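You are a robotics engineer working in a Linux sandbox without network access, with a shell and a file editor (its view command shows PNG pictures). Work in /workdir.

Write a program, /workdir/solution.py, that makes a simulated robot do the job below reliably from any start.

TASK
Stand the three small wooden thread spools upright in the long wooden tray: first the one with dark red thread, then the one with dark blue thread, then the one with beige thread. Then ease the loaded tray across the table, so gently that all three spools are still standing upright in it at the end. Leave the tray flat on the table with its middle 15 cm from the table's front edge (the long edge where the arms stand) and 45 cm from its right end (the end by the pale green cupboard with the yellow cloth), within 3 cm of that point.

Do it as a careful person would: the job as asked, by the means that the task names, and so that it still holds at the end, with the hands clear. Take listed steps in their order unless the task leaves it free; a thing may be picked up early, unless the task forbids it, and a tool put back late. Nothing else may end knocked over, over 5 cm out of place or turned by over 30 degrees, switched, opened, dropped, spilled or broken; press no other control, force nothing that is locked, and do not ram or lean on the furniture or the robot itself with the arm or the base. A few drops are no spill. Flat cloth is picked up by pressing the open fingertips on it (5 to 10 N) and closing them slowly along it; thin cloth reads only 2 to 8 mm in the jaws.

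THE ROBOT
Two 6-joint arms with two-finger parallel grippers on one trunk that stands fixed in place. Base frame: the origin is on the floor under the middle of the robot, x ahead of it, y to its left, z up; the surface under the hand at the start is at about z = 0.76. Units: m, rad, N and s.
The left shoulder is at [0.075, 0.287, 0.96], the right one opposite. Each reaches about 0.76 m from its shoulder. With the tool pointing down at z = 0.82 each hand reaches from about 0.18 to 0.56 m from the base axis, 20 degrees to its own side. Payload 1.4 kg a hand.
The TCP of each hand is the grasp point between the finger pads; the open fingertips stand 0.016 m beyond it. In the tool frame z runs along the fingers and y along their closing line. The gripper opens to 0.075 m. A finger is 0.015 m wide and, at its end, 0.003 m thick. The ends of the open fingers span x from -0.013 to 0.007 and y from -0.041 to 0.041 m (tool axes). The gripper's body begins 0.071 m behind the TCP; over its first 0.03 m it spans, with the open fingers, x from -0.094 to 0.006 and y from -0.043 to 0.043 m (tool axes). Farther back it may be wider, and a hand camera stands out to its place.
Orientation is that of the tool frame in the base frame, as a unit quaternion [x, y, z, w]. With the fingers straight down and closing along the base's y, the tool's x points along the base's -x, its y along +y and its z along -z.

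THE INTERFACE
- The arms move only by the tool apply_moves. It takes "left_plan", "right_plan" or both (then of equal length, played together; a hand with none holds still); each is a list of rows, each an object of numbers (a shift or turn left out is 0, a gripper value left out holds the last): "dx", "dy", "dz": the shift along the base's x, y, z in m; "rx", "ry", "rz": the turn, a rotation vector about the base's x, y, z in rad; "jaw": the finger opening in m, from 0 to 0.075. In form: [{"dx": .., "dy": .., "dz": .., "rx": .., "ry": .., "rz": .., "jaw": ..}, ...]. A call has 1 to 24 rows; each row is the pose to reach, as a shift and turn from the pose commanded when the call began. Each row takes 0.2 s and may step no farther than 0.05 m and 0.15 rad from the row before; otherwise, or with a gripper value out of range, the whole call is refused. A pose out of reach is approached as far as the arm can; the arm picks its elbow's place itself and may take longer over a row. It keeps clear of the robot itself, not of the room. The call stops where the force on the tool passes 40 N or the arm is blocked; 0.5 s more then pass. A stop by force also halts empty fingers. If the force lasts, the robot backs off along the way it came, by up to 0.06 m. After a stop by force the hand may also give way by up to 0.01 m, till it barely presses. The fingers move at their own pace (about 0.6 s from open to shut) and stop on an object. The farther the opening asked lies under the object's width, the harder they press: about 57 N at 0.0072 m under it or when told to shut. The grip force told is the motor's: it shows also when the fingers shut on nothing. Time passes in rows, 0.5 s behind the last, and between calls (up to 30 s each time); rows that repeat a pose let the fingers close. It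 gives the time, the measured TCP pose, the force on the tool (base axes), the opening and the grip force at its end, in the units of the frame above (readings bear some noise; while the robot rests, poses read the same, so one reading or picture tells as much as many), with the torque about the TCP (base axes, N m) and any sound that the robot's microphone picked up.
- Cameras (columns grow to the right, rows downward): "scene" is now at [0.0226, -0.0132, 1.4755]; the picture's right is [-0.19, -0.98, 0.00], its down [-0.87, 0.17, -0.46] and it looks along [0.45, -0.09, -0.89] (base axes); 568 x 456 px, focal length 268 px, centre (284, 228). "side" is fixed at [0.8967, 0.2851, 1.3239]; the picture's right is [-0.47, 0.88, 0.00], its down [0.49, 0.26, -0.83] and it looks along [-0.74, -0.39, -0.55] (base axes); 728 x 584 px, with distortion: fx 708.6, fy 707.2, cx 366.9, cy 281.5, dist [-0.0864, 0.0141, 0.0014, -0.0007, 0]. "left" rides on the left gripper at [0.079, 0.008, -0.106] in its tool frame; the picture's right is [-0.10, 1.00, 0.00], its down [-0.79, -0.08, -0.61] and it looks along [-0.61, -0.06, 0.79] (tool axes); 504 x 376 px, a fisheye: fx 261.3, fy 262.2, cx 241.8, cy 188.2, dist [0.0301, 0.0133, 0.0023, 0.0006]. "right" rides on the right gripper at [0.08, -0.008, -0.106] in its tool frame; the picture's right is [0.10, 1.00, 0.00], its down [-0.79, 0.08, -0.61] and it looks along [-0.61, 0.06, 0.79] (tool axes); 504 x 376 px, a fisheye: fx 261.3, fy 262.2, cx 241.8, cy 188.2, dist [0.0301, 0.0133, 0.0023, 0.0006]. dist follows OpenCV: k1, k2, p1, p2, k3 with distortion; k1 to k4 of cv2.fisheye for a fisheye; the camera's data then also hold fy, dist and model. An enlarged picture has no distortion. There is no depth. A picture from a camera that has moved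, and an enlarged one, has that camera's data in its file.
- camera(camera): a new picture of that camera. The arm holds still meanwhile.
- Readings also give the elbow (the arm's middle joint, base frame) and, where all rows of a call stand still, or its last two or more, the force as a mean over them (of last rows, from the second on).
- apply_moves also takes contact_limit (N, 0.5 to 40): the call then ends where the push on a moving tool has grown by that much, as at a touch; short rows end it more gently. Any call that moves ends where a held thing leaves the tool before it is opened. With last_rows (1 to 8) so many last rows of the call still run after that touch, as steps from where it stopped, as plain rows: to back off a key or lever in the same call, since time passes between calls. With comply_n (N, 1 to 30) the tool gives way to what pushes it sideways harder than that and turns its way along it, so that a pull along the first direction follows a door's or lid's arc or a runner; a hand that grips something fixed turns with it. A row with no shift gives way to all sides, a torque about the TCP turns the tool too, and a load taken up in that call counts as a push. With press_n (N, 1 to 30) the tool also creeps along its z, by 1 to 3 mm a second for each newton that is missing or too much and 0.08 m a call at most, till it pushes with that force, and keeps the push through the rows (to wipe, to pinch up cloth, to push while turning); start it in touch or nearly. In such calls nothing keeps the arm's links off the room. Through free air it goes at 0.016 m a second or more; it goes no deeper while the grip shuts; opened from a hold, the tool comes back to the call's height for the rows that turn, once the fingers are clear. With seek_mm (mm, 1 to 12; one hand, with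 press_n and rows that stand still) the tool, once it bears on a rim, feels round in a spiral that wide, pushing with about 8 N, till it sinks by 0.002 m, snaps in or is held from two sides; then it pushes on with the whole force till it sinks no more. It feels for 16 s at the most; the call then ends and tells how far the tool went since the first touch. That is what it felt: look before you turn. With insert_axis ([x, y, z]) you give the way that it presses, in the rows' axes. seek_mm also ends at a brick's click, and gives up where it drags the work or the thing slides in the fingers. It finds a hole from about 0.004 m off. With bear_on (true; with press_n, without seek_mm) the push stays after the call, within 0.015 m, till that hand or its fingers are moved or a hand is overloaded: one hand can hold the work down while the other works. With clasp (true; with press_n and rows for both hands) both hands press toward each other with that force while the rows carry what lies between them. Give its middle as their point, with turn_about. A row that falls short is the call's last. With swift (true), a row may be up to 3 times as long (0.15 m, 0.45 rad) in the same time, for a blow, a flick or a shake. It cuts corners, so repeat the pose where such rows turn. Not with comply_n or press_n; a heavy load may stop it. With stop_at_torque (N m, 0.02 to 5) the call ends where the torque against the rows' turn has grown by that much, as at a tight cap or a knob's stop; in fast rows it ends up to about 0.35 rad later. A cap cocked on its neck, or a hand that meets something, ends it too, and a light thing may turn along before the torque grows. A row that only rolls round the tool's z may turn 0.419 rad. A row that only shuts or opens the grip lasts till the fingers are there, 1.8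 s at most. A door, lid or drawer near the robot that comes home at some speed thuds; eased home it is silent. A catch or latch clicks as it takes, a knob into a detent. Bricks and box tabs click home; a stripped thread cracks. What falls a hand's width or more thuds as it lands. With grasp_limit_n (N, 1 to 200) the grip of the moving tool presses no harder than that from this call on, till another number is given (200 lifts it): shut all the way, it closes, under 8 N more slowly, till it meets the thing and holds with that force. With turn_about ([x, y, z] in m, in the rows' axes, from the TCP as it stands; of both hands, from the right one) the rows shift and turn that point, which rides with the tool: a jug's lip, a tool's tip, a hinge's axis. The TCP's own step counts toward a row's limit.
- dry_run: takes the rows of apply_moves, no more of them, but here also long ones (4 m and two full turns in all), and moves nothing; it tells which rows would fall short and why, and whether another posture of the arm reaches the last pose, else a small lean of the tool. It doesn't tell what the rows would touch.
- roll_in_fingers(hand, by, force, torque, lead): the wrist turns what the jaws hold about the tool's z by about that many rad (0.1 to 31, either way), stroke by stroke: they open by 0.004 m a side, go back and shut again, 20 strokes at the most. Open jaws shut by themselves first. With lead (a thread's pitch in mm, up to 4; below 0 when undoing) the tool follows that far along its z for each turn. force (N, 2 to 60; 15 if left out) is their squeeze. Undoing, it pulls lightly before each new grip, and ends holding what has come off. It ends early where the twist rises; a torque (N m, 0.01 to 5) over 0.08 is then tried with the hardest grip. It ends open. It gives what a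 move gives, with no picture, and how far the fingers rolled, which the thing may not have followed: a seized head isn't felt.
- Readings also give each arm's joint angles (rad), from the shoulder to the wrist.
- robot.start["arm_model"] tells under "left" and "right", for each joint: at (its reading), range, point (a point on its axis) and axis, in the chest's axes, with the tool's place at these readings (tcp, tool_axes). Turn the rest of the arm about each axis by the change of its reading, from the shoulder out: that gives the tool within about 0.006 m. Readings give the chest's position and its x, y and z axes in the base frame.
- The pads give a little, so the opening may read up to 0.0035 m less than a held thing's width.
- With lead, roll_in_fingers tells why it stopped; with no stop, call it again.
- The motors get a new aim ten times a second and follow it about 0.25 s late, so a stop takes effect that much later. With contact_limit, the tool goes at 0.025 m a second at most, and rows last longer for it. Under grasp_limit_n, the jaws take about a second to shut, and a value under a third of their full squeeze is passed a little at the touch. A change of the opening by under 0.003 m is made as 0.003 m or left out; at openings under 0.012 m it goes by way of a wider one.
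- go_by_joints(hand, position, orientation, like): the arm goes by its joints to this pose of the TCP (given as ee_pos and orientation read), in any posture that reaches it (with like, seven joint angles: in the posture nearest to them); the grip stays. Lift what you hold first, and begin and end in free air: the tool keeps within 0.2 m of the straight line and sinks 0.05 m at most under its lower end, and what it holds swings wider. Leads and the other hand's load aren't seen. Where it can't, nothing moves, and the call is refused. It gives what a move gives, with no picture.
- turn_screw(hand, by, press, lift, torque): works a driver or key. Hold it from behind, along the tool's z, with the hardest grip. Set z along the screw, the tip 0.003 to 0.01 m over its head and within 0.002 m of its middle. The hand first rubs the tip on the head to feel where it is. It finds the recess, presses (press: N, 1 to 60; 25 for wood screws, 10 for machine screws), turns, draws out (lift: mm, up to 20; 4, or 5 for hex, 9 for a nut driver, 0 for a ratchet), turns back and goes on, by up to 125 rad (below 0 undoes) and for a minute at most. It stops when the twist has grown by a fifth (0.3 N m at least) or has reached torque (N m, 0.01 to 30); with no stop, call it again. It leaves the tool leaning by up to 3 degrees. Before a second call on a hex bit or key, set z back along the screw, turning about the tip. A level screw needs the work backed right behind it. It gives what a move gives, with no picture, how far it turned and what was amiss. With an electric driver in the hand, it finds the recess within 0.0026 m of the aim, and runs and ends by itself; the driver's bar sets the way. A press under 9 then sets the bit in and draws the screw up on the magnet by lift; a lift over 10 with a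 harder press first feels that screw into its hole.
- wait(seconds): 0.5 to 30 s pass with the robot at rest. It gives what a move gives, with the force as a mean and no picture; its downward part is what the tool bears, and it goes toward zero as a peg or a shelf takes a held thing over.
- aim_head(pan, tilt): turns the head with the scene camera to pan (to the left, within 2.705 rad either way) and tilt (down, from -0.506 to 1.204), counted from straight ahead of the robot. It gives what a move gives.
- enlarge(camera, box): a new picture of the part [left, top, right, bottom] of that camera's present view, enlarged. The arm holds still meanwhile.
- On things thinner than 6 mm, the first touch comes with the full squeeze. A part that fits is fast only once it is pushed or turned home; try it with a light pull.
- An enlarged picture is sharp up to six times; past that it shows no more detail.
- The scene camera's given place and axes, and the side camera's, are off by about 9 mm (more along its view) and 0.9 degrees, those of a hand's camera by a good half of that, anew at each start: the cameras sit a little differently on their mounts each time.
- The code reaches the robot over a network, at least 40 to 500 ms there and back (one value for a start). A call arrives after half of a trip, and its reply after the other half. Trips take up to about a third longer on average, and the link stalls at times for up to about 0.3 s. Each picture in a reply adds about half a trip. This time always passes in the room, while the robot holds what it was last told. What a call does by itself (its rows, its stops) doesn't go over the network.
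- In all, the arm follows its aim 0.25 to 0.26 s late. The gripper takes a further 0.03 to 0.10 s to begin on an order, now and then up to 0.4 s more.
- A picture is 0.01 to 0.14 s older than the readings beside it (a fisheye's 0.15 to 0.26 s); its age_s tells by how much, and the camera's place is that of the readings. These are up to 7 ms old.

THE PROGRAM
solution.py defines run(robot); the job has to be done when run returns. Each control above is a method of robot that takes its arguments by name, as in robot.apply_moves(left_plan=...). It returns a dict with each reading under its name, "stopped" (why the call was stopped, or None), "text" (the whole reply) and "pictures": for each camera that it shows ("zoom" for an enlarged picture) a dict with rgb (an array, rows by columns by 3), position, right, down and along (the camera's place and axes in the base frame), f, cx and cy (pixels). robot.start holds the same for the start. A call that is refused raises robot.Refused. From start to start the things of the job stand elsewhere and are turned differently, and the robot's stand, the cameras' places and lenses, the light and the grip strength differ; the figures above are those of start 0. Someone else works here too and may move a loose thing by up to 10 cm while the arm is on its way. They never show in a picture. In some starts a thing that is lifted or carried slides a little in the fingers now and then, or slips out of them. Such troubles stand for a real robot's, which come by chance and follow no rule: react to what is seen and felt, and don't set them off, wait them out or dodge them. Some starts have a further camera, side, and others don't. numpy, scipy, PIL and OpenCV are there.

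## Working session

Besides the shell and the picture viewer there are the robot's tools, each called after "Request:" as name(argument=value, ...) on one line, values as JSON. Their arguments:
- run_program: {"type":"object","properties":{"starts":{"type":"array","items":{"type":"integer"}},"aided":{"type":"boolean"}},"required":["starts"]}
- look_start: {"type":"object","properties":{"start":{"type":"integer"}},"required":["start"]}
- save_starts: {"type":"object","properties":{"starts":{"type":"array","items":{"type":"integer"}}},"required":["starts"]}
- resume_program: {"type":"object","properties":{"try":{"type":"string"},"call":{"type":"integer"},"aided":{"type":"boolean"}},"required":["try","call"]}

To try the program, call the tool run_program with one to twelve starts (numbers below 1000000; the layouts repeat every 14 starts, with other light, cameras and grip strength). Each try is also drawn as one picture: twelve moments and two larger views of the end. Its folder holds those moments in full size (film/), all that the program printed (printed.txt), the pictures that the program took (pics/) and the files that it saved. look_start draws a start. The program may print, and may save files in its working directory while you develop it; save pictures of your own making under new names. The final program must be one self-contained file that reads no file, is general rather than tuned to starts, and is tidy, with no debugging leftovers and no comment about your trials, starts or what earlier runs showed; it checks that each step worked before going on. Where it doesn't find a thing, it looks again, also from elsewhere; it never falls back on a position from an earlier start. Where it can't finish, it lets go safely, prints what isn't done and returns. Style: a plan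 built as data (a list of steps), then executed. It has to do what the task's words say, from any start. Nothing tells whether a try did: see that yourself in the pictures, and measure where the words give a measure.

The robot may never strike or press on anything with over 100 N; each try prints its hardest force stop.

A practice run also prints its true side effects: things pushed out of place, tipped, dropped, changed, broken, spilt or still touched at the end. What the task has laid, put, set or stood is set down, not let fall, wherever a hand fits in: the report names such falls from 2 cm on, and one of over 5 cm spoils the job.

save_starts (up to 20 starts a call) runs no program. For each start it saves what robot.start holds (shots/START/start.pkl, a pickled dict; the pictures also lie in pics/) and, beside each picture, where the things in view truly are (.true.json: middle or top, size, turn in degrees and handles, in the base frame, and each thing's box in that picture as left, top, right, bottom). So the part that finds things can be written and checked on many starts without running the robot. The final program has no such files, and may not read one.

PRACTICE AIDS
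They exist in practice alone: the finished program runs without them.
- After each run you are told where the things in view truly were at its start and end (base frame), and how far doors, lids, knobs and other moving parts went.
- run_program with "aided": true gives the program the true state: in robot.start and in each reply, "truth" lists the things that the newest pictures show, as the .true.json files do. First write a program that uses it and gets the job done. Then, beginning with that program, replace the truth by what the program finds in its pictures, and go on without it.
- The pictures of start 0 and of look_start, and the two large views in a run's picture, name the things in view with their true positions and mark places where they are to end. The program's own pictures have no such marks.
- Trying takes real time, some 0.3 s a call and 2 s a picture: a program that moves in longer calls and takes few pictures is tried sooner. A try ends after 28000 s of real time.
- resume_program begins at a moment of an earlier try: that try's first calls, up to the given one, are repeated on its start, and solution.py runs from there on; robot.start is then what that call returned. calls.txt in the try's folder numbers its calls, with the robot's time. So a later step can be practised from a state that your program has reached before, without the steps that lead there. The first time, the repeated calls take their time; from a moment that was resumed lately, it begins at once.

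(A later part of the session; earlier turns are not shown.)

View /tmp/a.png

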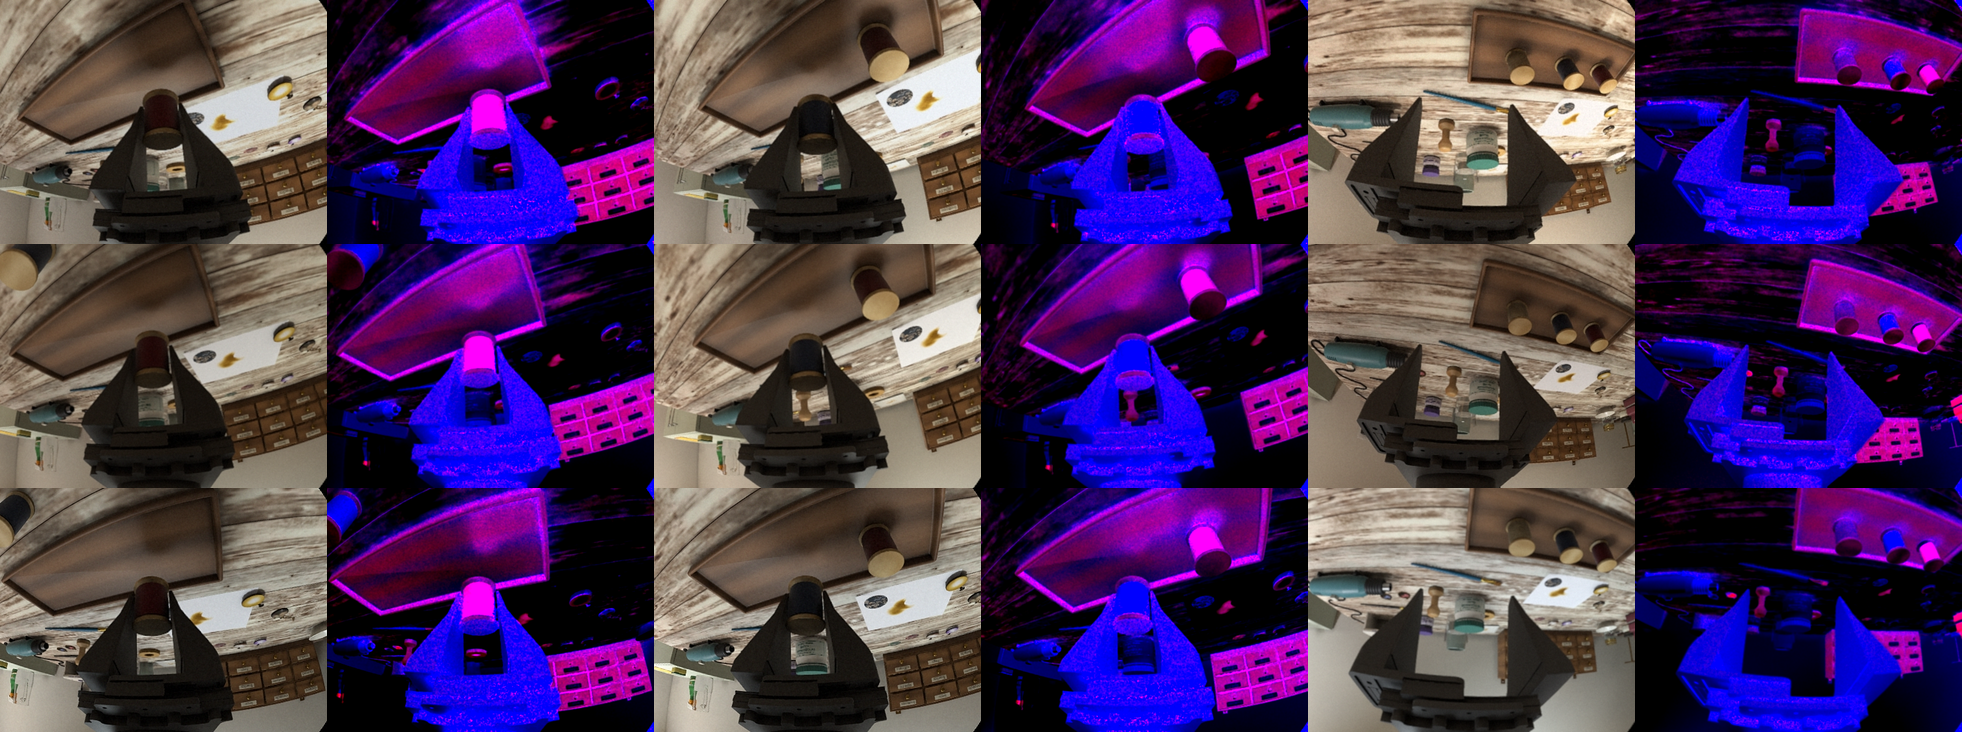

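```bash
cd /workdir; ls; ls dev; cat dev/vision.py
```

```text
dev
kin.py
mont.py
pics
runs
shots
solution.py
start0
summ.py
aided.py
draw.py
fing.py
logs.py
logwrap.py
t1.py
t2.py
t3.py
t4.py
t5.py
view.py
vision.py
import cv2
import numpy as np
from scipy.spatial.transform import Rotation

TABLE_Z = 0.76
SPOOL_RADIUS, THREAD_RADIUS, SPOOL_HEIGHT, FLANGE = 0.0152, 0.0136, 0.040, 0.0032
TRAY_LENGTH, TRAY_WIDTH, TRAY_HEIGHT, TRAY_WALL, TRAY_FLOOR = 0.27, 0.11, 0.014, 0.005, 0.004
TONES = np.array([[1, -1, 0], [-0.8, 1.8, -1], [1 / 3, 1 / 3, 1 / 3]])
UP = np.array([0.0, 0.0, 1.0])


def unit(v):
    return v / np.linalg.norm(v, axis=-1, keepdims=True)


def heading(angle):
    return np.array([np.cos(angle), np.sin(angle), 0.0])


def ground_grid(centre, half_x, half_y, cell):
    """Level grid of points round centre: rows run along x, columns along y."""
    x, y = np.meshgrid(np.arange(-half_x, half_x, cell), np.arange(-half_y, half_y, cell), indexing="ij")
    return np.dstack([x, y, 0 * x]) + centre


class View:
    """A picture with its camera; colours are read as redness, yellowness and brightness."""

    def __init__(self, picture, white=1.0, shift=0.0):
        self.origin = np.array(picture["position"], float) + shift
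        self.axes = np.array([picture["right"], picture["down"], picture["along"]], float)
        self.focal = np.array([picture["f"], picture.get("fy", picture["f"])])
        self.centre = np.array([picture["cx"], picture["cy"]])
        self.model, self.dist = picture.get("model"), picture.get("dist")
        self.size = np.array(picture["rgb"].shape[1::-1])
        self.colour = ((cv2.GaussianBlur(picture["rgb"].astype("f4"), (0, 0), 0.7) + 4) / white).astype("f4")

    def project(self, points):
        c = (np.asarray(points) - self.origin) @ self.axes.T
        if self.model == "fisheye":
            r = np.hypot(c[..., 0], c[..., 1]) + 1e-12
            angle = np.arctan2(r, c[..., 2])
            xy = c[..., :2] * (angle * np.polyval([*self.dist[::-1], 1], angle ** 2) / r)[..., None]
        else:
            xy = c[..., :2] / np.maximum(c[..., 2:], 1e-3)
            if self.model:
                xy = xy * np.polyval([self.dist[1], self.dist[0], 1], (xy ** 2).sum(-1, keepdims=True))
        return xy * self.focal + self.centre

    def at_pixels(self, uv):
        """Colours at a 2-D array of pixels, NaN outside the picture."""
        uv = uv.astype("f4")
        return cv2.remap(self.colour, uv[..., 0], uv[..., 1], cv2.INTER_LINEAR, borderValue=[np.nan] * 3)

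    def at(self, points):
        """Redness, yellowness and brightness at points in the room, all 0 for the table's pale paint."""
        uv = self.project(points)
        return np.log(self.at_pixels(uv) if uv.ndim == 3 else self.at_pixels(uv[None])[0]) @ TONES.T

    def table_white(self):
        colours = self.at_pixels(self.project(ground_grid([0.46, 0.0, TABLE_Z], 0.12, 0.3, 0.004)))
        colours = colours[np.isfinite(colours[..., 1])]
        return np.median(colours[colours[:, 1] > np.percentile(colours[:, 1], 70)], axis=0)

    def hide(self, points):
        """Blanks the part of the picture that these points span."""
        hull = cv2.convexHull(self.project(points).astype("i4"))
        mask = cv2.fillConvexPoly(np.zeros(self.colour.shape[:2], "u1"), hull, 1)
        self.colour[cv2.dilate(mask, np.ones((9, 9), "u1")) > 0] = np.nan


def fit_outline(view, outline, position, turn, reaches, slack):
    """Moves a rigid outline onto the picture's edges; gives its pose and the share of it that was found.

    outline(eye) gives points, tangents and outward directions in the thing's own frame, and the
    sign of the tone step to expect going inward (None for any). slack holds the expected errors
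    of the given position (3) and turn (3); reaches are the search distances, pass by pass.
    """
    start, start_turn, share = np.array(position, float), turn, 0.0
    position = start
    for reach in reaches:
        points, tangents, outward, step = outline(turn.inv().apply(view.origin - position))
        arms = turn.apply(points)
        uv = view.project(position + arms)
        jacobian = np.stack([view.project(position + arms + 1e-4 * e) - uv for e in np.eye(3)], -1) / 1e-4
        along = unit(np.einsum("nij,nj->ni", jacobian, turn.apply(tangents)))
        normal = along[:, ::-1] * [1, -1]
        normal *= np.sign(np.einsum("ni,nij,nj->n", normal, jacobian, turn.apply(outward)))[:, None]
        gradient = np.einsum("ni,nij->nj", normal, jacobian)
        span = np.maximum(reach * np.linalg.norm(gradient, axis=1), 2.0)
        offsets = span[:, None] * np.linspace(-1, 1, 41)
        line = uv[:, None] + offsets[..., None] * normal[:, None]
        inner, outer = (view.at_pixels(line + side * normal[:, None]) for side in (-1.2, 1.2))
        change = (inner - outer) @ TONES.T / (inner + outer).mean((1, 2), keepdims=True) * 2
        strength = np.linalg.norm(change * [1.5, 2.0, 0.7], axis=-1) if step is None else change @ step
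        seen = np.isfinite(strength).all(1)
        strength = np.nan_to_num(strength)
        best = (strength * np.exp(-0.7 * np.linspace(-1, 1, 41) ** 2)).argmax(1)
        for _ in range(4):
            near = np.clip(best[:, None] + [0, -1, 1], 0, 40)
            best = near[np.arange(len(best)), np.take_along_axis(strength, near, 1).argmax(1)]
        gap = offsets[np.arange(len(best)), best]
        trust = np.clip(strength[np.arange(len(best)), best] / 0.1 - 0.5, 0, 1) * seen * (best % 40 > 0)
        rows = np.c_[gradient, np.cross(arms, gradient)]
        drift = np.r_[position - start, (turn * start_turn.inv()).as_rotvec()]
        prior, delta = np.diag(np.array(slack, float) ** -2), np.zeros(6)
        for scale in (0.6, 0.4, 0.25, 0.15, 0.15):
            weight = 0.3 * trust / (1 + ((gap - rows @ delta) / np.maximum(scale * span, 0.7)) ** 2) ** 2
            delta = np.linalg.solve((rows.T * weight) @ rows + prior, (rows.T * weight) @ gap - prior @ drift)
        position, turn = position + delta[:3], Rotation.from_rotvec(delta[3:]) * turn
        share = (trust * (np.abs(gap - rows @ delta) < 1.5)).sum() / max(seen.sum(), 0.5 * len(seen))
    return position, turn, share


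def spool_outline(eye):
    """Visible edges of a spool; its frame has the origin in the middle of an end face, the body below."""
    facing, parts = np.arctan2(eye[1], eye[0]), []

    def arc(radius, z, first, last, count):
        angles = facing + np.radians(np.linspace(first, last, count))
        out = np.c_[np.cos(angles), np.sin(angles), 0 * angles]
        parts.append((radius * out + z * UP, np.cross(UP, out), out))

    arc(SPOOL_RADIUS, 0, 85, 275, 44)
    arc(SPOOL_RADIUS, -FLANGE, -80, 80, 24)
    arc(SPOOL_RADIUS, 0.0013 - SPOOL_HEIGHT, -80, 80, 24)
    half = np.arccos(min(1.0, THREAD_RADIUS / np.hypot(eye[0], eye[1])))
    hidden = FLANGE + 0.008 * abs(eye[2]) / np.hypot(eye[0], eye[1])
    heights = -np.linspace(min(hidden, 0.024), 0.028, 10)[:, None]
    for out in (heading(facing - half), heading(facing + half)):
        parts.append((THREAD_RADIUS * out + heights * UP, UP + 0 * heights, out + 0 * heights))
    return (*map(np.concatenate, zip(*parts)), None)


def tray_outline(eye):
    """Silhouette of the tray; its frame has the origin under its middle and x along its length."""
    parts, half = [], np.array([TRAY_LENGTH / 2, TRAY_WIDTH / 2, 0])
    for side in range(4):
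        out = heading(side * np.pi / 2)
        along = np.cross(UP, out)
        extent = abs(along @ half) - 0.008
        spots = np.linspace(-extent, extent, 36 if side % 2 else 24)[:, None]
        z = 0.001 if eye @ out > abs(out @ half) else TRAY_HEIGHT - 0.001
        parts.append((out * half + spots * along + z * UP, along + 0 * spots, out + 0 * spots))
    return (*map(np.concatenate, zip(*parts)), np.array([1.0, 0.0, -0.8]))


def peaks(score, grid, count, apart):
    score, found = score.copy(), []
    for _ in range(count):
        index = np.unravel_index(score.argmax(), score.shape)
        found.append((score[index], grid[index]))
        score[np.linalg.norm(grid - grid[index], axis=-1) < apart] = -1
    return found


def spool_tops(view, grid, count):
    """Places on a level grid that look like a spool's pale wooden end, the best first."""
    cell = grid[1, 0, 0] - grid[0, 0, 0]
    wood = np.clip(np.nan_to_num(view.at(grid)[..., 1]) / 0.14, 0, 1)
    n = int(0.023 / cell)
    r = cell * np.hypot(*np.mgrid[-n:n + 1, -n:n + 1])
    disc, ring = r < SPOOL_RADIUS - 0.001, (r > SPOOL_RADIUS + 0.002) & (r < 0.023)
    score = cv2.filter2D(wood, -1, disc / disc.sum() - ring / ring.sum())
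    return [place for value, place in peaks(score, grid, count, 0.022) if value > 0.25]


def tray_guess(view, grid):
    """Middle and heading of the best tray-coloured rectangle on a level grid."""
    cell = grid[1, 0, 0] - grid[0, 0, 0]
    tone = view.at(grid)
    brown = np.clip(np.minimum(tone[..., 0] / 0.15, -tone[..., 2] / 0.45), 0, 1)
    brown = np.nan_to_num(brown - 0.5)
    n = int(0.165 / cell)
    offsets, best = cell * np.dstack(np.mgrid[-n:n + 1, -n:n + 1]), []
    for angle in np.radians(np.arange(0, 180, 4)):
        beyond = np.maximum(np.abs(offsets @ heading(angle)[:2]) - TRAY_LENGTH / 2,
                            np.abs(offsets @ heading(angle + np.pi / 2)[:2]) - TRAY_WIDTH / 2)
        inside, ring = beyond < 0, (beyond > 0) & (beyond < 0.02)
        score = cv2.filter2D(brown, -1, inside / inside.sum() - ring / ring.sum(), borderType=cv2.BORDER_CONSTANT)
        best.append((*peaks(score, grid, 1, 0)[0], angle))
    return max(best, key=lambda b: b[0])


def finger_outline(eye):
    """Silhouette of the wide open fingertips as the hand's camera sees them, in the tool frame."""
    corners = np.array([(-0.036, 0.0383, -0.02), (-0.004, 0.0372, 0.0146), (0.006, 0.0372, 0.0146),
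                        (0.006, 0.0402, 0.0146), (0.007, 0.0431, -0.008), (0.007, 0.0487, -0.025)])
    outward = np.array([(0, -1, 0), (0, -1, 0), (0, 0, 1), (0, 1, 0), (0, 1, 0)])
    parts = []
    for mirror in ([1, 1, 1], [1, -1, 1]):
        for a, b, out, count in zip(corners * mirror, corners[1:] * mirror, outward * mirror, (10, 4, 3, 10, 5)):
            share = (np.arange(count)[:, None] + 0.5) / count
            parts.append((a + share * (b - a), b - a + 0 * share, out + 0 * share))
    return (*map(np.concatenate, zip(*parts)), np.array([0.0, 0.0, -1.0]))


def finger_points(jaw):
    """Points on the two fingers, in the tool frame: finger, point, xyz."""
    points = []
    for z, flare, thickness in ((0.016, -0.004, 0.003), (0.0, -0.018, 0.005), (-0.02, -0.036, 0.010),
                                (-0.04, -0.056, 0.018), (-0.052, -0.094, 0.025)):
        for x in np.linspace(flare, 0.007, 2 + int((0.007 - flare) / 0.015)):
            points += [(x, jaw / 2, z), (x, jaw / 2 + thickness, z)]
    return np.array([points, np.array(points) * [1, -1, 1]])


def spool_tones(view, top, turn):
    """Tones on the end face and on the visible thread of a spool at this pose."""
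    eye = turn.inv().apply(view.origin - top)
    facing, slope = np.arctan2(eye[1], eye[0]), eye[2] / np.hypot(eye[0], eye[1])
    face = [r * heading(a) for r in (0.005, 0.011) for a in np.arange(0, 6.28, 0.5)]
    first = min(FLANGE + 0.003 + 0.0025 * slope, 0.028)
    thread = [THREAD_RADIUS * heading(facing + a) - z * UP
              for a in np.linspace(-0.6, 0.6, 5) for z in np.linspace(first, 0.032, 5)]
    return [view.at(top + turn.apply(points)) for points in (face, thread)]


def find_table(view):
    """The table's front right corner and the heading of its depth, or None."""
    def best_line(origin, angles, offsets, stretch, measure):
        found = []
        for angle in angles:
            across, along = heading(angle), heading(angle + np.pi / 2)
            tones = view.at(origin + offsets[:, None, None] * across + stretch[:, None] * along)
            score = np.nan_to_num(measure(tones))
            found.append((score.max(), offsets[score.argmax()], angle))
        return max(found)

    def step(values, cells):
        """Mean of the next cells less the mean of the ones before, along the first axis."""
        kernel = np.r_[-np.ones(cells), 0, np.ones(cells)][:, None] / cells
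        return cv2.filter2D(np.nan_to_num(values), -1, kernel) + 0 * values

    def front(tones):
        pale = np.clip(1.2 - (1.8 * tones[..., 0] + tones[..., 1]) / 0.6 + tones[..., 2] / 2, 0, 1)
        pale[tones[..., 2] < -1.5] = np.nan
        return np.nanmean(np.nan_to_num(step(pale, 3) + step(pale, 25)), axis=1)

    def end(tones):
        change = np.linalg.norm(step(tones * [3.0, 4.0, 1.0], 3), axis=-1)
        return np.percentile(np.nan_to_num(change), 25, axis=1)

    origin = np.array([0.0, 0.0, TABLE_Z])
    contrast, depth, angle = best_line(origin, np.radians(np.arange(-20, 20.1, 0.25)), np.arange(0.12, 0.6, 0.002),
                                       np.arange(-0.35, 0.3, 0.008), front)
    origin = origin + depth * heading(angle)
    sharpness, side, turn = best_line(origin, angle - np.pi / 2 + np.radians(np.arange(-3, 3.1, 0.25)),
                                      np.arange(0.25, 0.9, 0.002), np.arange(0.02, 0.36, 0.004), end)
    return origin + side * heading(turn), angle, contrast, sharpness, turn - angle + np.pi / 2
```

```bash
cd /workdir; cat kin.py; cat dev/aided.py; cat dev/logwrap.py; cat dev/logs.py; cat dev/view.py; cat dev/draw.py; cat mont.py
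```

```text
import numpy as np
from scipy.spatial.transform import Rotation as Rot
def tool_rotation(yaw,lean):
    return Rot.from_euler('z',yaw)*Rot.from_euler('y',-lean)*Rot.from_quat([0,1,0,0])
class Chain:
    def __init__(s,m,chest):
        keep=[i for i,(lo,hi) in enumerate(m['range']) if hi>lo]
        s.at=np.array(m['at'])[keep]; s.range=np.array(m['range'])[keep]
        s.point=np.array(m['point'])[keep]+chest; s.axis=np.array(m['axis'])[keep]; s.axis/=np.linalg.norm(s.axis,axis=1)[:,None]
        s.tcp=np.array(m['tcp'])+chest; s.tool=Rot.from_matrix(np.array(m['tool_axes']).T).as_matrix()
    def fk(s,q):
        n=len(q); R=np.tile(np.eye(3),(n,1,1)); t=np.zeros((n,3)); A=[];P=[]
        for j in range(6):
            A.append(R@s.axis[j]); P.append(R@s.point[j]+t)
            R=R@Rot.from_rotvec(np.outer(q[:,j]-s.at[j],s.axis[j])).as_matrix()
            t=P[-1]-R@s.point[j]
        return R@s.tcp+t,R@s.tool,np.stack(A,1),np.stack(P,1)
    def ik(s,p,R):
        q=np.tile(s.at,(len(p),1))
        for _ in range(30):
            x,M,A,P=s.fk(q)
            e=np.c_[p-x,0.2*Rot.from_matrix(R@M.transpose(0,2,1)).as_rotvec()]
            J=np.concatenate([np.cross(A,x[:,None]-P),0.2*A],2)
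            dq=np.linalg.solve(J@J.transpose(0,2,1)+1e-4*np.eye(6),J@e[...,None])[...,0]
            q=np.clip(q+dq/np.maximum(1,np.abs(dq).max(1,keepdims=True)/0.3),*s.range.T)
        return q,np.linalg.norm(e,axis=1)
if __name__=='__main__':
    import pickle
    L=pickle.load(open('runs/002_start0/log.pkl','rb'))
    s=L[0][1]; c=Chain(s['arm_model']['right'],np.array(s['chest position']))
    for tag,r in L:
        if tag=='move':
            q=np.delete(r['right_joint angles'],2); x,M,_,_=c.fk(q[None]); print(np.round(x[0]-r['right_ee_pos'],4), np.round((Rot.from_matrix(M[0])*Rot.from_quat(r['right_orientation']).inv()).as_rotvec(),3))
    for z in (0.785,0.87):
      for lean in (0,10,20,30,40):
        rr=np.arange(0.15,0.7,0.005); az=0.6
        p=np.c_[0.06+rr*np.cos(az),-0.3+rr*np.sin(az),rr*0+z]
        R=np.tile(tool_rotation(az,np.radians(lean)).as_matrix(),(len(p),1,1))
        q,e=c.ik(p,R); ok=e<1e-3
        print(z,lean,rr[ok].min().round(3),rr[ok].max().round(3),q[ok][-1].round(2),q[ok][-5].round(2),q[ok][0].round(2))
import itertools
import numpy as np
from scipy.spatial.transform import Rotation as Rot
exec_kin = None
KIN
TABLE_Z=0.76
def gripper_points(jaw):
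    pts=[]
    for z,x0,th in ((0.016,-0.004,0.003),(0.0,-0.018,0.006),(-0.02,-0.036,0.011),(-0.04,-0.056,0.018),(-0.052,-0.094,0.023)):
        for x in np.linspace(x0,0.007,2+int((0.007-x0)/0.015)):
            for y in (jaw/2,jaw/2+th):
                pts+= [(x,y,z),(x,-y,z)]
    pts+=[(0.088,0,-0.095),(0.1,0,-0.11)]
    return np.array(pts)
def run(robot):
    st={'r':robot.start}
    chains={h:Chain(robot.start['arm_model'][h],np.array(robot.start['chest position'])) for h in ('left','right')}
    def call(name,**kw):
        r=getattr(robot,name)(**kw)
        if 'left_ee_pos' in r: st['r']=r
        if r.get('truth'): st['truth']=r['truth']
        if r['stopped']: print('STOP',r['stopped'])
        return r
    def go(tg,jaw=None,step=0.035,**opt):
        plans={}; n=1; d={}
        for h,(p,R) in tg.items():
            r=st['r']; dp=np.array(p)-r[h+'_ee_pos']; dr=(R*Rot.from_quat(r[h+'_orientation']).inv()).as_rotvec()
            d[h]=(dp,dr); n=max(n,min(24,int(np.ceil(np.linalg.norm(dp)/step))),int(np.ceil(np.linalg.norm(dr)/0.12)))
        for h,(dp,dr) in d.items():
            plans[h+'_plan']=[dict(zip(['dx','dy','dz','rx','ry','rz'],map(float,np.r_[dp,dr]*(i+1)/n)),**({} if jaw is None else {'jaw':jaw})) for i in range(n)]
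        r=call('apply_moves',**plans,**opt)
        for h,(p,R) in tg.items(): print(f"{r['time']:6.1f} {h} to {np.round(p,3)} err {np.round(1000*(r[h+'_ee_pos']-np.array(p)),1)} F {r[h+'_contact_force']} w {r[h+'_grip_width']}")
        return r
    def grip(h,jaw,**opt):
        r=call('apply_moves',**{h+'_plan':[{'jaw':jaw}]},**opt); print('   grip',r[h+'_grip_width'],r[h+'_grip_force'],r[h+'_ee_pos'],r[h+'_contact_force']); return r
    def shot(h,zoom=True):
        call('camera',camera=h)
        if zoom: call('enlarge',camera=h,box=[130,50,354,274])
    PARK={'left':([0.17,0.52,0.98],tool_rotation(0.9,0.2)),'right':([0.17,-0.52,0.98],tool_rotation(-0.9,0.2))}
    def head():
        p=call('camera',camera='scene')['pictures']['scene']
        def box(P):
            d=np.array(P)-p['position']; u=p['cx']+p['f']*(d@p['right'])/(d@p['along']); v=p['cy']+p['f']*(d@p['down'])/(d@p['along'])
            return [max(0,int(u.min())),max(0,int(v.min())),min(567,int(u.max())),min(455,int(v.max()))]
        call('enlarge',camera='scene',box=box([[0.24,0.36,0.76],[0.24,-0.28,0.76],[0.72,0,0.76]]))
        return box
    def things():
        T=st['truth']
        return sorted([np.array(t['centre']) for t in T if 'spool' in t['name']],key=lambda c:-c[1]),[t for t in T if t['name']=='wooden work tray'][0]
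    go(PARK); call('aim_head',pan=0.0,tilt=1.05); box=head()
    call('enlarge',camera='scene',box=box([[0.2,-0.2,0.76],[0.2,-0.7,0.76],[0.75,-0.4,0.76]]))
    for k in range(3):
        call('camera',camera='scene')
        sp,tray=things()
        tc=np.array(tray['centre'])
        out=[s for s in sp if s[2]<0.782]
        if not out: break
        c=out[0]; others=[s for s in sp if s is not c]
        slot=np.array([tc[0],tc[1]+0.068*(1-k),0.764+0.026]); g=np.array([c[0],c[1],0.76+0.026])
        best=None
        for h in chains:
            ch=chains[h]; az=lambda p: np.arctan2(*(p-ch.point[0])[1::-1])
            for lean,dy in itertools.product((22,30,38),(0,20,-20,40,-40,60,-60)):
                R1=tool_rotation(az(g)+np.radians(dy),np.radians(lean)); R2=tool_rotation(az(slot),np.radians(lean))
                q,e=ch.ik(np.array([g,g+[0,0,0.1],slot,slot+[0,0,0.06]]),np.array([R1.as_matrix()]*2+[R2.as_matrix()]*2))
                if e.max()>1e-3 or q[:,2].min()<0.6: continue
                P=g+R1.apply(gripper_points(0.075)); P=P[P[:,2]<0.815]
                cl=min([np.linalg.norm(P[:,:2]-o[:2],axis=1).min()-0.0155 for o in others]+[0.025])
                cost=(lean-22)/10+abs(dy)/40+(0.025-cl)*200+max(0,1.2-q[:,2].min())
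                if best is None or cost<best[0]: best=(cost,h,R1,R2,lean,dy,cl)
        print('plan',best[0],best[1],best[4:]); _,h,R1,R2=best[:4]
        go({h:(g+[0,0,0.12],R1)}); shot(h)
        go({h:(g+[0,0,0.05],R1)},step=0.02); shot(h)
        go({h:(g,R1)},step=0.012); go({h:(g,R1)}); shot(h)
        grip(h,0.0,grasp_limit_n=20); shot(h)
        go({h:(g+[0,0,0.03],R1)},step=0.01); shot(h,False)
        go({h:(slot+[0,0,0.026],R2)},step=0.02); shot(h); call('camera',camera='scene')
        go({h:(slot+[0,0,-0.008],R2)},step=0.005); shot(h)
        grip(h,0.055); shot(h,False)
        go({h:(slot+[0,0,0.08],R2)},step=0.015); shot(h)
        go({h:(slot+[-0.05,0,0.14],R2)},jaw=0.075); go({h:PARK[h]})
    head()
    sp,tray=things(); tc=np.array(tray['centre'])
    strip=[t for t in st['truth'] if 'strip' in t['name']][0]['top']
    d=np.array([strip[0]+0.02-tc[0],strip[1]-0.35-tc[1],0])
    g=np.array([tc[0]-0.015,tc[1]-0.1325,0.76+0.022]); h='right'; ch=chains[h]
    for lean in (22,30,38,45):
        R=tool_rotation(0,np.radians(lean)); q,e=ch.ik(np.array([g,g+[0,0,0.06]]),np.array([R.as_matrix()]*2))
        if e.max()<1e-3 and q[:,2].min()>0.6: break
    print('lean',lean)
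    go({h:(g+[0,0,0.1],R)}); shot(h,False)
    go({h:(g+[0,0,0.04],R)},step=0.02); shot(h)
    go({h:(g,R)},step=0.008,jaw=0.04); shot(h)
    grip(h,0.0,grasp_limit_n=20); shot(h); call('camera',camera='scene'); print(things())
    go({h:(g+d/2,R)},step=0.006); call('camera',camera='scene'); print(things())
    go({h:(g+d,R)},step=0.006); shot(h); call('camera',camera='scene'); print(things())
    grip(h,0.03)
    go({h:(g+d+[0,0,0.1],R)},step=0.015); go({h:PARK[h]}); head(); print(things(),'goal',tc+d)


# ---- development harness (not part of the final program) ----
import pickle as _pickle
class _Rec:
    def __init__(s, robot):
        s._r = robot; s.start = robot.start; s.Refused = robot.Refused
        s.log = [('start', {}, robot.start)]
    def __getattr__(s, name):
        f = getattr(s._r, name)
        def call(**kw):
            r = f(**kw); s.log.append((name, kw, r)); return r
        return call
_run = run
def run(robot):
    rec = _Rec(robot)
    try:
        _run(rec)
    finally:
        import cv2 as _cv
        out = []
        for n, kw, r in rec.log:
            r = dict(r)
            if r.get('pictures'):
                r['pictures'] = {c: dict(p, rgb=_cv.imencode('.png', p['rgb'])[1]) for c, p in r['pictures'].items()}
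            out.append((n, kw, r))
        _pickle.dump(out, open('log.pkl', 'wb'))
_out = open('out.txt', 'w')
def print(*a, _p=print, **k):
    _p(*a, file=_out, flush=True, **k)
import pickle,cv2,numpy as np,glob
def load(run):
    L=pickle.load(open(f'/workdir/runs/{run}/log.pkl','rb'))
    for n,kw,r in L:
        for p in (r.get('pictures') or {}).values(): p['rgb']=cv2.imdecode(p['rgb'],1)
    return L
def spools(T): return [np.array(t['centre']) for t in T if 'spool' in t['name']]
def tray(T):
    t=[t for t in T if t['name']=='wooden work tray']
    return t[0] if t else None
import numpy as np, cv2
class View:
    def __init__(s,p):
        s.rgb=p['rgb']; s.origin=np.array(p['position'],float); s.axes=np.array([p['right'],p['down'],p['along']],float)
        s.f=np.array([p['f'],p.get('fy',p['f'])]); s.c=np.array([p['cx'],p['cy']]); s.dist=p.get('dist'); s.model=p.get('model')
    def project(s,P):
        c=(np.asarray(P)-s.origin)@s.axes.T
        if s.model=='fisheye':
            r=np.hypot(c[...,0],c[...,1])+1e-12; t=np.arctan2(r,c[...,2])
            xy=c[...,:2]*(t*np.polyval([*s.dist[::-1],1],t*t)/r)[...,None]
        else: xy=c[...,:2]/c[...,2:]
        return xy*s.f+s.c
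    def sample(s,P,img=None):
        uv=s.project(P).astype('f4')
        return cv2.remap(s.rgb if img is None else img,uv[...,0],uv[...,1],cv2.INTER_LINEAR)
RUNS=['005_start0']+[f'006_start{i}' for i in range(1,10)]+['005_start10']+[f'006_start{i}' for i in range(11,14)]
import sys; sys.path.append('/workdir')
from mont import mont
import cv2,numpy as np
def overlay(pic,v,items,k=1,crop=None):
    im=cv2.resize(pic['rgb'],None,fx=k,fy=k,interpolation=cv2.INTER_CUBIC); im=(255*(im/255.)**0.75).astype('u1')
    for outline,p,R in items:
        uv=v.project(p+R.apply(outline(R.inv().apply(v.origin-p))[0]))
        for u in uv: cv2.circle(im,tuple(np.round((u+0.5)*k-0.5).astype(int).tolist()),1,(0,255,0),-1)
    if crop is not None:
        c=(v.project(crop[0])*k).astype(int); w,h=crop[1:]
        im=np.pad(im,((h,h),(w,w),(0,0)))[max(0,c[1]):c[1]+2*h,max(0,c[0]):c[0]+2*w]
    return im
import sys
from PIL import Image, ImageDraw
def mont(files,out,cols=3,size=None,labels=True):
    ims=[Image.open(f).convert('RGB') if isinstance(f,str) else Image.fromarray(f) for f in files]
    if size: ims=[im.resize((int(im.width*size),int(im.height*size)),Image.LANCZOS) for im in ims]
    w=max(i.width for i in ims); h=max(i.height for i in ims)
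    W=Image.new('RGB',(w*min(cols,len(ims)),h*((len(ims)+cols-1)//cols)))
    for i,im in enumerate(ims):
        W.paste(im,(w*(i%cols),h*(i//cols)))
        if labels and isinstance(files[i],str): ImageDraw.Draw(W).text((w*(i%cols)+3,h*(i//cols)+3),files[i].split('/')[-1],fill=(255,255,0))
    W.save(out)
if __name__=='__main__':
    mont(sys.argv[4:],sys.argv[1],int(sys.argv[2]),float(sys.argv[3]))
```

```bash
cd /workdir; cat dev/t5.py; cat dev/t4.py; cat dev/t3.py; ls runs; cat runs/006_start7/calls.txt | head -80
```

```text
from logs import *; from view import RUNS
from vision import *
import time
np.set_printoptions(precision=1,suppress=True,linewidth=160)
for run in RUNS:
    L=load(run); pic=L[-2][2]['pictures']['scene']; white=View(pic).table_white(); T=L[-2][2]['truth']; t0=time.time()
    corner,ang,c1,c2,sk=find_table(View(pic,white)); t1=time.time()-t0
    strip=np.array([t for t in T if 'strip' in t['name']][0]['top'])
    goal=corner+0.15*heading(ang)+0.45*heading(ang+np.pi/2); gt=strip+[0.02,-0.35,0]
    v=View(L[-1][2]['pictures']['zoom'],white)
    s,c,a=tray_guess(v,ground_grid([0.48,0.04,0.77],0.24,0.32,0.004)); c=c*[1,1,0]+[0,0,0.76]
    tc=np.array(tray(T)['centre'])-[0,0,0.007]
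    p,R,sh=fit_outline(v,tray_outline,c,Rotation.from_euler('z',a),(0.01,0.005,0.003,0.002),[0.02,0.02,0.0001,0.0001,0.0001,0.1])
    p2,R2,sh2=fit_outline(v,tray_outline,p,R,(0.003,0.002),[0.02,0.02,0.02,0.015,0.015,0.1])
    print(run,'c %.2f %.2f ang %.1f skew %.1f t %.1f'%(c1,c2,np.degrees(ang),np.degrees(sk),t1),'corner',1000*(corner-strip+[0.13,0.8,0])[:2],'tray %.2f %.2f'%(s,sh),1000*(p-tc)[:2],'rel',1000*((goal-gt)-(p-tc))[:2],'dz %.1f'%(1000*(p2-p)[2]))
from logs import *; from view import RUNS
from vision import *
from scipy.optimize import least_squares
np.set_printoptions(precision=2,suppress=True,linewidth=160)
def mk(m):
  def outline(eye):
    facing, parts = np.arctan2(eye[1], eye[0]), []
    def arc(radius, z, first, last, count):
        angles = facing + np.radians(np.linspace(first, last, count))
        out = np.c_[np.cos(angles), np.sin(angles), 0 * angles]
        parts.append((radius * out + z * UP, np.cross(UP, out), out))
    arc(m[0], -m[5], 85, 275, 44); arc(m[0], -m[1], -80, 80, 24); arc(m[2], -m[3], -80, 80, 24)
    half = np.arccos(min(1.0, 0.0135 / np.hypot(eye[0], eye[1])))
    hidden = FLANGE + 0.008 * abs(eye[2]) / np.hypot(eye[0], eye[1])
    heights = -np.linspace(min(hidden, 0.024), 0.028, 10)[:, None]
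    for out in (heading(facing - half), heading(facing + half)):
        parts.append((m[4] * out + heights * UP, UP + 0 * heights, out + 0 * heights))
    return (*map(np.concatenate, zip(*parts)), None)
  return outline
data=[]
for run in RUNS:
    if run=='006_start7': continue
    L=load(run); S=L[0][2]; cal={}
    for h in ('left','right'):
        w=View(S['pictures'][h]).table_white(); v=View(S['pictures'][h],w); t=np.array(S[h+'_ee_pos']); R=Rotation.from_quat(S[h+'_orientation'])
        p,Q,sh=fit_outline(v,finger_outline,t,R,(0.014,0.007,0.003,0.002),[0.006]*3+[0.001]*3); cal[h]=(w,R.inv().apply(t-p))
    for n,kw,r in L:
        if 'left_ee_pos' in r: st=r
        if r.get('truth'): T=r['truth']
        h=kw.get('camera')
        if h in('left','right') and n=='camera' and st[h+'_grip_width']>0.07:
            t=np.array(st[h+'_ee_pos']); R=Rotation.from_quat(st[h+'_orientation']); v=View(r['pictures'][h],cal[h][0],R.apply(cal[h][1]))
            sp=[c for c in spools(T) if np.linalg.norm((c-t)[:2])<0.02]
            if not sp: continue
            c=sp[0]+[0,0,0.02]; g=spool_tops(v,ground_grid(c,0.03,0.03,0.001),1)[0]
            p,Q,sh=fit_outline(v,spool_outline,g,Rotation.identity(),(0.003,0.003,0.002,0.001),[0.01,0.01,0.01,0.07,0.07,0.01])
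            if sh>0.85: data.append([v,c,p,Q,t,R])
m=np.array([0.0151,0.004,0.0151,0.039,0.0132,0.0])
for it in range(3):
    o=mk(m); A=[]; E=[]
    for d in data:
        v,c,p,Q,t,R=d
        p,Q,sh=fit_outline(v,o,p,Q,(0.002,0.001,0.001),[0.02,0.02,0.02,0.1,0.1,0.01]); d[2:4]=p,Q
        eye=Q.inv().apply(v.origin-p); P,T,O,_=o(eye); uv=v.project(p+Q.apply(P)); n=unit(v.project(p+Q.apply(P+1e-4*T))-uv)[:,::-1]*[1,-1]
        off=np.linspace(-2.5,2.5,51); line=uv[:,None]+off[:,None]*n[:,None]
        a,b=v.at_pixels(line+1.2*n[:,None]),v.at_pixels(line-1.2*n[:,None]); g=np.nan_to_num(np.linalg.norm((a-b)@TONES.T*[1.5,2,.7],axis=-1)/(a+b).mean((1,2))[:,None]*2)
        gap=off[g.argmax(1)]; w=(g.max(1)>0.12)/np.sqrt(1+(gap/1)**2)*(abs(gap)<2.4)
        f=lambda X:((v.project(X)-uv)*n).sum(1)/1e-5
        J=np.stack([f(p+Q.apply(mk(m+1e-5*e)(eye)[0])) for e in np.eye(6)[1:5]],1)
        K=np.stack([f(p+Q.apply(P)+1e-5*e) for e in np.eye(3)]+[f(p+Q.apply(P+1e-5*np.cross(e,P))) for e in np.eye(3)[:2]],1)
        J,K,gap=J*w[:,None],K*w[:,None],gap*w; N=np.eye(len(w))-K@np.linalg.pinv(K); A.append((N@J,N@gap))
        yaw=Rotation.from_euler('z',np.arctan2(*(-R.as_matrix()[:2,0])[::-1]))
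        E.append(np.r_[(t-c)[2],yaw.inv().apply(p-c)*1000,np.degrees(yaw.inv().apply(Q.as_rotvec()))[:2],sh])
    E=np.array(E); print(m*1000)
    for lo,hi in((0.08,1),(0.02,0.08),(-1,0.02)):
        k=(E[:,0]>lo)&(E[:,0]<hi); print('   ',k.sum(),E[k,1:].mean(0),E[k,1:].std(0))
    m[1:5]+=np.linalg.lstsq(np.concatenate([a for a,b in A]),np.concatenate([b for a,b in A]))[0]
from logs import *; from view import RUNS
from vision import *; from draw import *
import pickle
np.set_printoptions(precision=2,suppress=True,linewidth=160)
st_={}; bad=[]; D=[]
def add(k,v,p,Q,sh):
    f,t=spool_tones(v,p,Q); st_.setdefault(k,[]).append(np.r_[np.nanmedian(f,0),np.nanstd(f[:,1]),np.nanmedian(t,0),sh])
for run in RUNS:
    L=load(run); S=L[0][2]; cal={}
    order=sorted(spools(L[4][2]['truth']),key=lambda c:-c[1]); names=['red','blue','beige']
    w=View(L[3][2]['pictures']['scene']).table_white(); v=View(L[4][2]['pictures']['zoom'],w)
    for c in spool_tops(v,ground_grid([0.48,0.04,0.8],0.24,0.32,0.0015),14):
        p,R,sh=fit_outline(v,spool_outline,c,Rotation.identity(),(0.003,0.002,0.002),[0.01,0.01,0.003,0.01,0.01,0.01])
        d=[np.linalg.norm((p-t)[:2]) for t in order]
        add(('head',names[np.argmin(d)] if min(d)<0.024 and sh>0.7 else 'X'),v,p,R,sh)
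    for h in ('left','right'):
        w=View(S['pictures'][h]).table_white(); v=View(S['pictures'][h],w); t=np.array(S[h+'_ee_pos']); R=Rotation.from_quat(S[h+'_orientation'])
        p,Q,sh=fit_outline(v,finger_outline,t,R,(0.014,0.007,0.003,0.002),[0.006]*3+[0.001]*3)
        cal[h]=(w,R.inv().apply(t-p))
    T=[]; prev=None; k=-1
    for i,(n,kw,r) in enumerate(L):
        if 'left_ee_pos' in r: st=r
        if r.get('truth'): T=r['truth']
        h=kw.get('camera')
        if h in('left','right') and n=='camera':
            pic=list(r['pictures'].values())[0]; t=np.array(st[h+'_ee_pos']); R=Rotation.from_quat(st[h+'_orientation']); jaw=st[h+'_grip_width']
            v=View(pic,cal[h][0],R.apply(cal[h][1]))
            sp=[c for c in spools(T) if np.linalg.norm((c-t)[:2])<0.02]
            if not sp or jaw<0.02 or run=='006_start7': continue
            c=sp[0]+[0,0,0.02]; d=t[2]-c[2]
            stage='held' if jaw<0.04 else 'rel' if jaw<0.06 else 'high' if d>0.08 else 'mid' if d>0.02 else 'low'
            if stage=='high': k+=1
            if stage=='rel': continue
            if stage in('high','mid'): g=spool_tops(v,ground_grid(c,0.05,0.05,0.001),1)[0]; Q=Rotation.identity()
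            elif stage=='low': g,Q=prev[:2]
            else: g=t+R.apply(prev[3].inv().apply(prev[0]-prev[2])*[1,0,1]); Q=R*prev[3].inv()*prev[1]
            p,Q,sh=fit_outline(v,spool_outline,g,Q,(0.004,0.003,0.002,0.001),[0.01,0.01,0.01,0.07,0.07,0.01])
            if stage!='high': D.append((stage,(p-(prev[0] if stage!='held' else g))*1000,R.inv().apply(p-t)*1000))
            prev=(p,Q,t,R); add((stage,names[k]),v,p,Q,sh)
            if sh<0.72: bad.append(overlay(pic,v,[(spool_outline,p,Q)],2,(p-[0,0,0.02],130,130)))
for k,A in sorted(st_.items()):
    A=np.array(A); print(k,len(A),np.nanmin(A,0),np.nanmax(A,0))
for s in('mid','low','held'):
    A=np.array([np.r_[d[1],d[2]] for d in D if d[0]==s]); print(s,A.mean(0),A.std(0),np.abs(A[:,:3]).max(0))
X=np.array(st_['head','X']); print(X[np.argsort(-X[:,-1])][:10])
print(len(bad)); mont(bad[:16],'/tmp/a.png',8)
002_start0
003_start0
004_start0
005_start0
005_start10
006_start1
006_start11
006_start12
006_start13
006_start2
006_start3
006_start4
006_start5
006_start6
006_start7
006_start8
006_start9
1 3.7 s apply_moves
2 5.2 s aim_head
3 5.5 s camera
4 6.2 s enlarge
5 6.7 s enlarge
6 7.3 s camera
7 10.4 s apply_moves
8 10.8 s camera
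9 11.3 s enlarge
10 13.1 s apply_moves
11 13.5 s camera
12 14.0 s enlarge
13 16.1 s apply_moves
14 17.2 s apply_moves
15 17.5 s camera
16 18.0 s enlarge
17 23.7 s apply_moves
18 24.0 s camera
19 24.6 s enlarge
20 26.4 s apply_moves
21 26.8 s camera
22 29.9 s apply_moves
23 30.2 s camera
24 30.8 s enlarge
25 31.3 s camera
26 34.0 s apply_moves
27 34.3 s camera
28 34.8 s enlarge
29 36.5 s apply_moves
30 36.8 s camera
31 39.1 s apply_moves
32 39.4 s camera
33 39.9 s enlarge
34 41.6 s apply_moves
35 45.0 s apply_moves
36 45.4 s camera
37 49.0 s apply_moves
38 49.4 s camera
39 49.9 s enlarge
40 51.8 s apply_moves
41 52.1 s camera
42 52.6 s enlarge
43 54.7 s apply_moves
44 55.8 s apply_moves
45 56.1 s camera
46 56.7 s enlarge
47 60.9 s apply_moves
48 61.3 s camera
49 61.9 s enlarge
50 63.7 s apply_moves
51 64.1 s camera
52 66.7 s apply_moves
53 67.1 s camera
54 67.6 s enlarge
55 68.1 s camera
56 71.0 s apply_moves
57 71.4 s camera
58 71.9 s enlarge
59 73.7 s apply_moves
60 74.1 s camera
61 76.3 s apply_moves
62 76.7 s camera
63 77.2 s enlarge
64 78.8 s apply_moves
65 82.6 s apply_moves
66 82.9 s camera
67 86.6 s apply_moves
68 87.0 s camera
69 87.5 s enlarge
70 89.3 s apply_moves
71 89.7 s camera
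72 90.2 s enlarge
73 92.3 s apply_moves
74 93.3 s apply_moves
75 93.7 s camera
76 94.2 s enlarge
77 98.5 s apply_moves
78 98.8 s camera
79 99.3 s enlarge
80 101.2 s apply_moves
```

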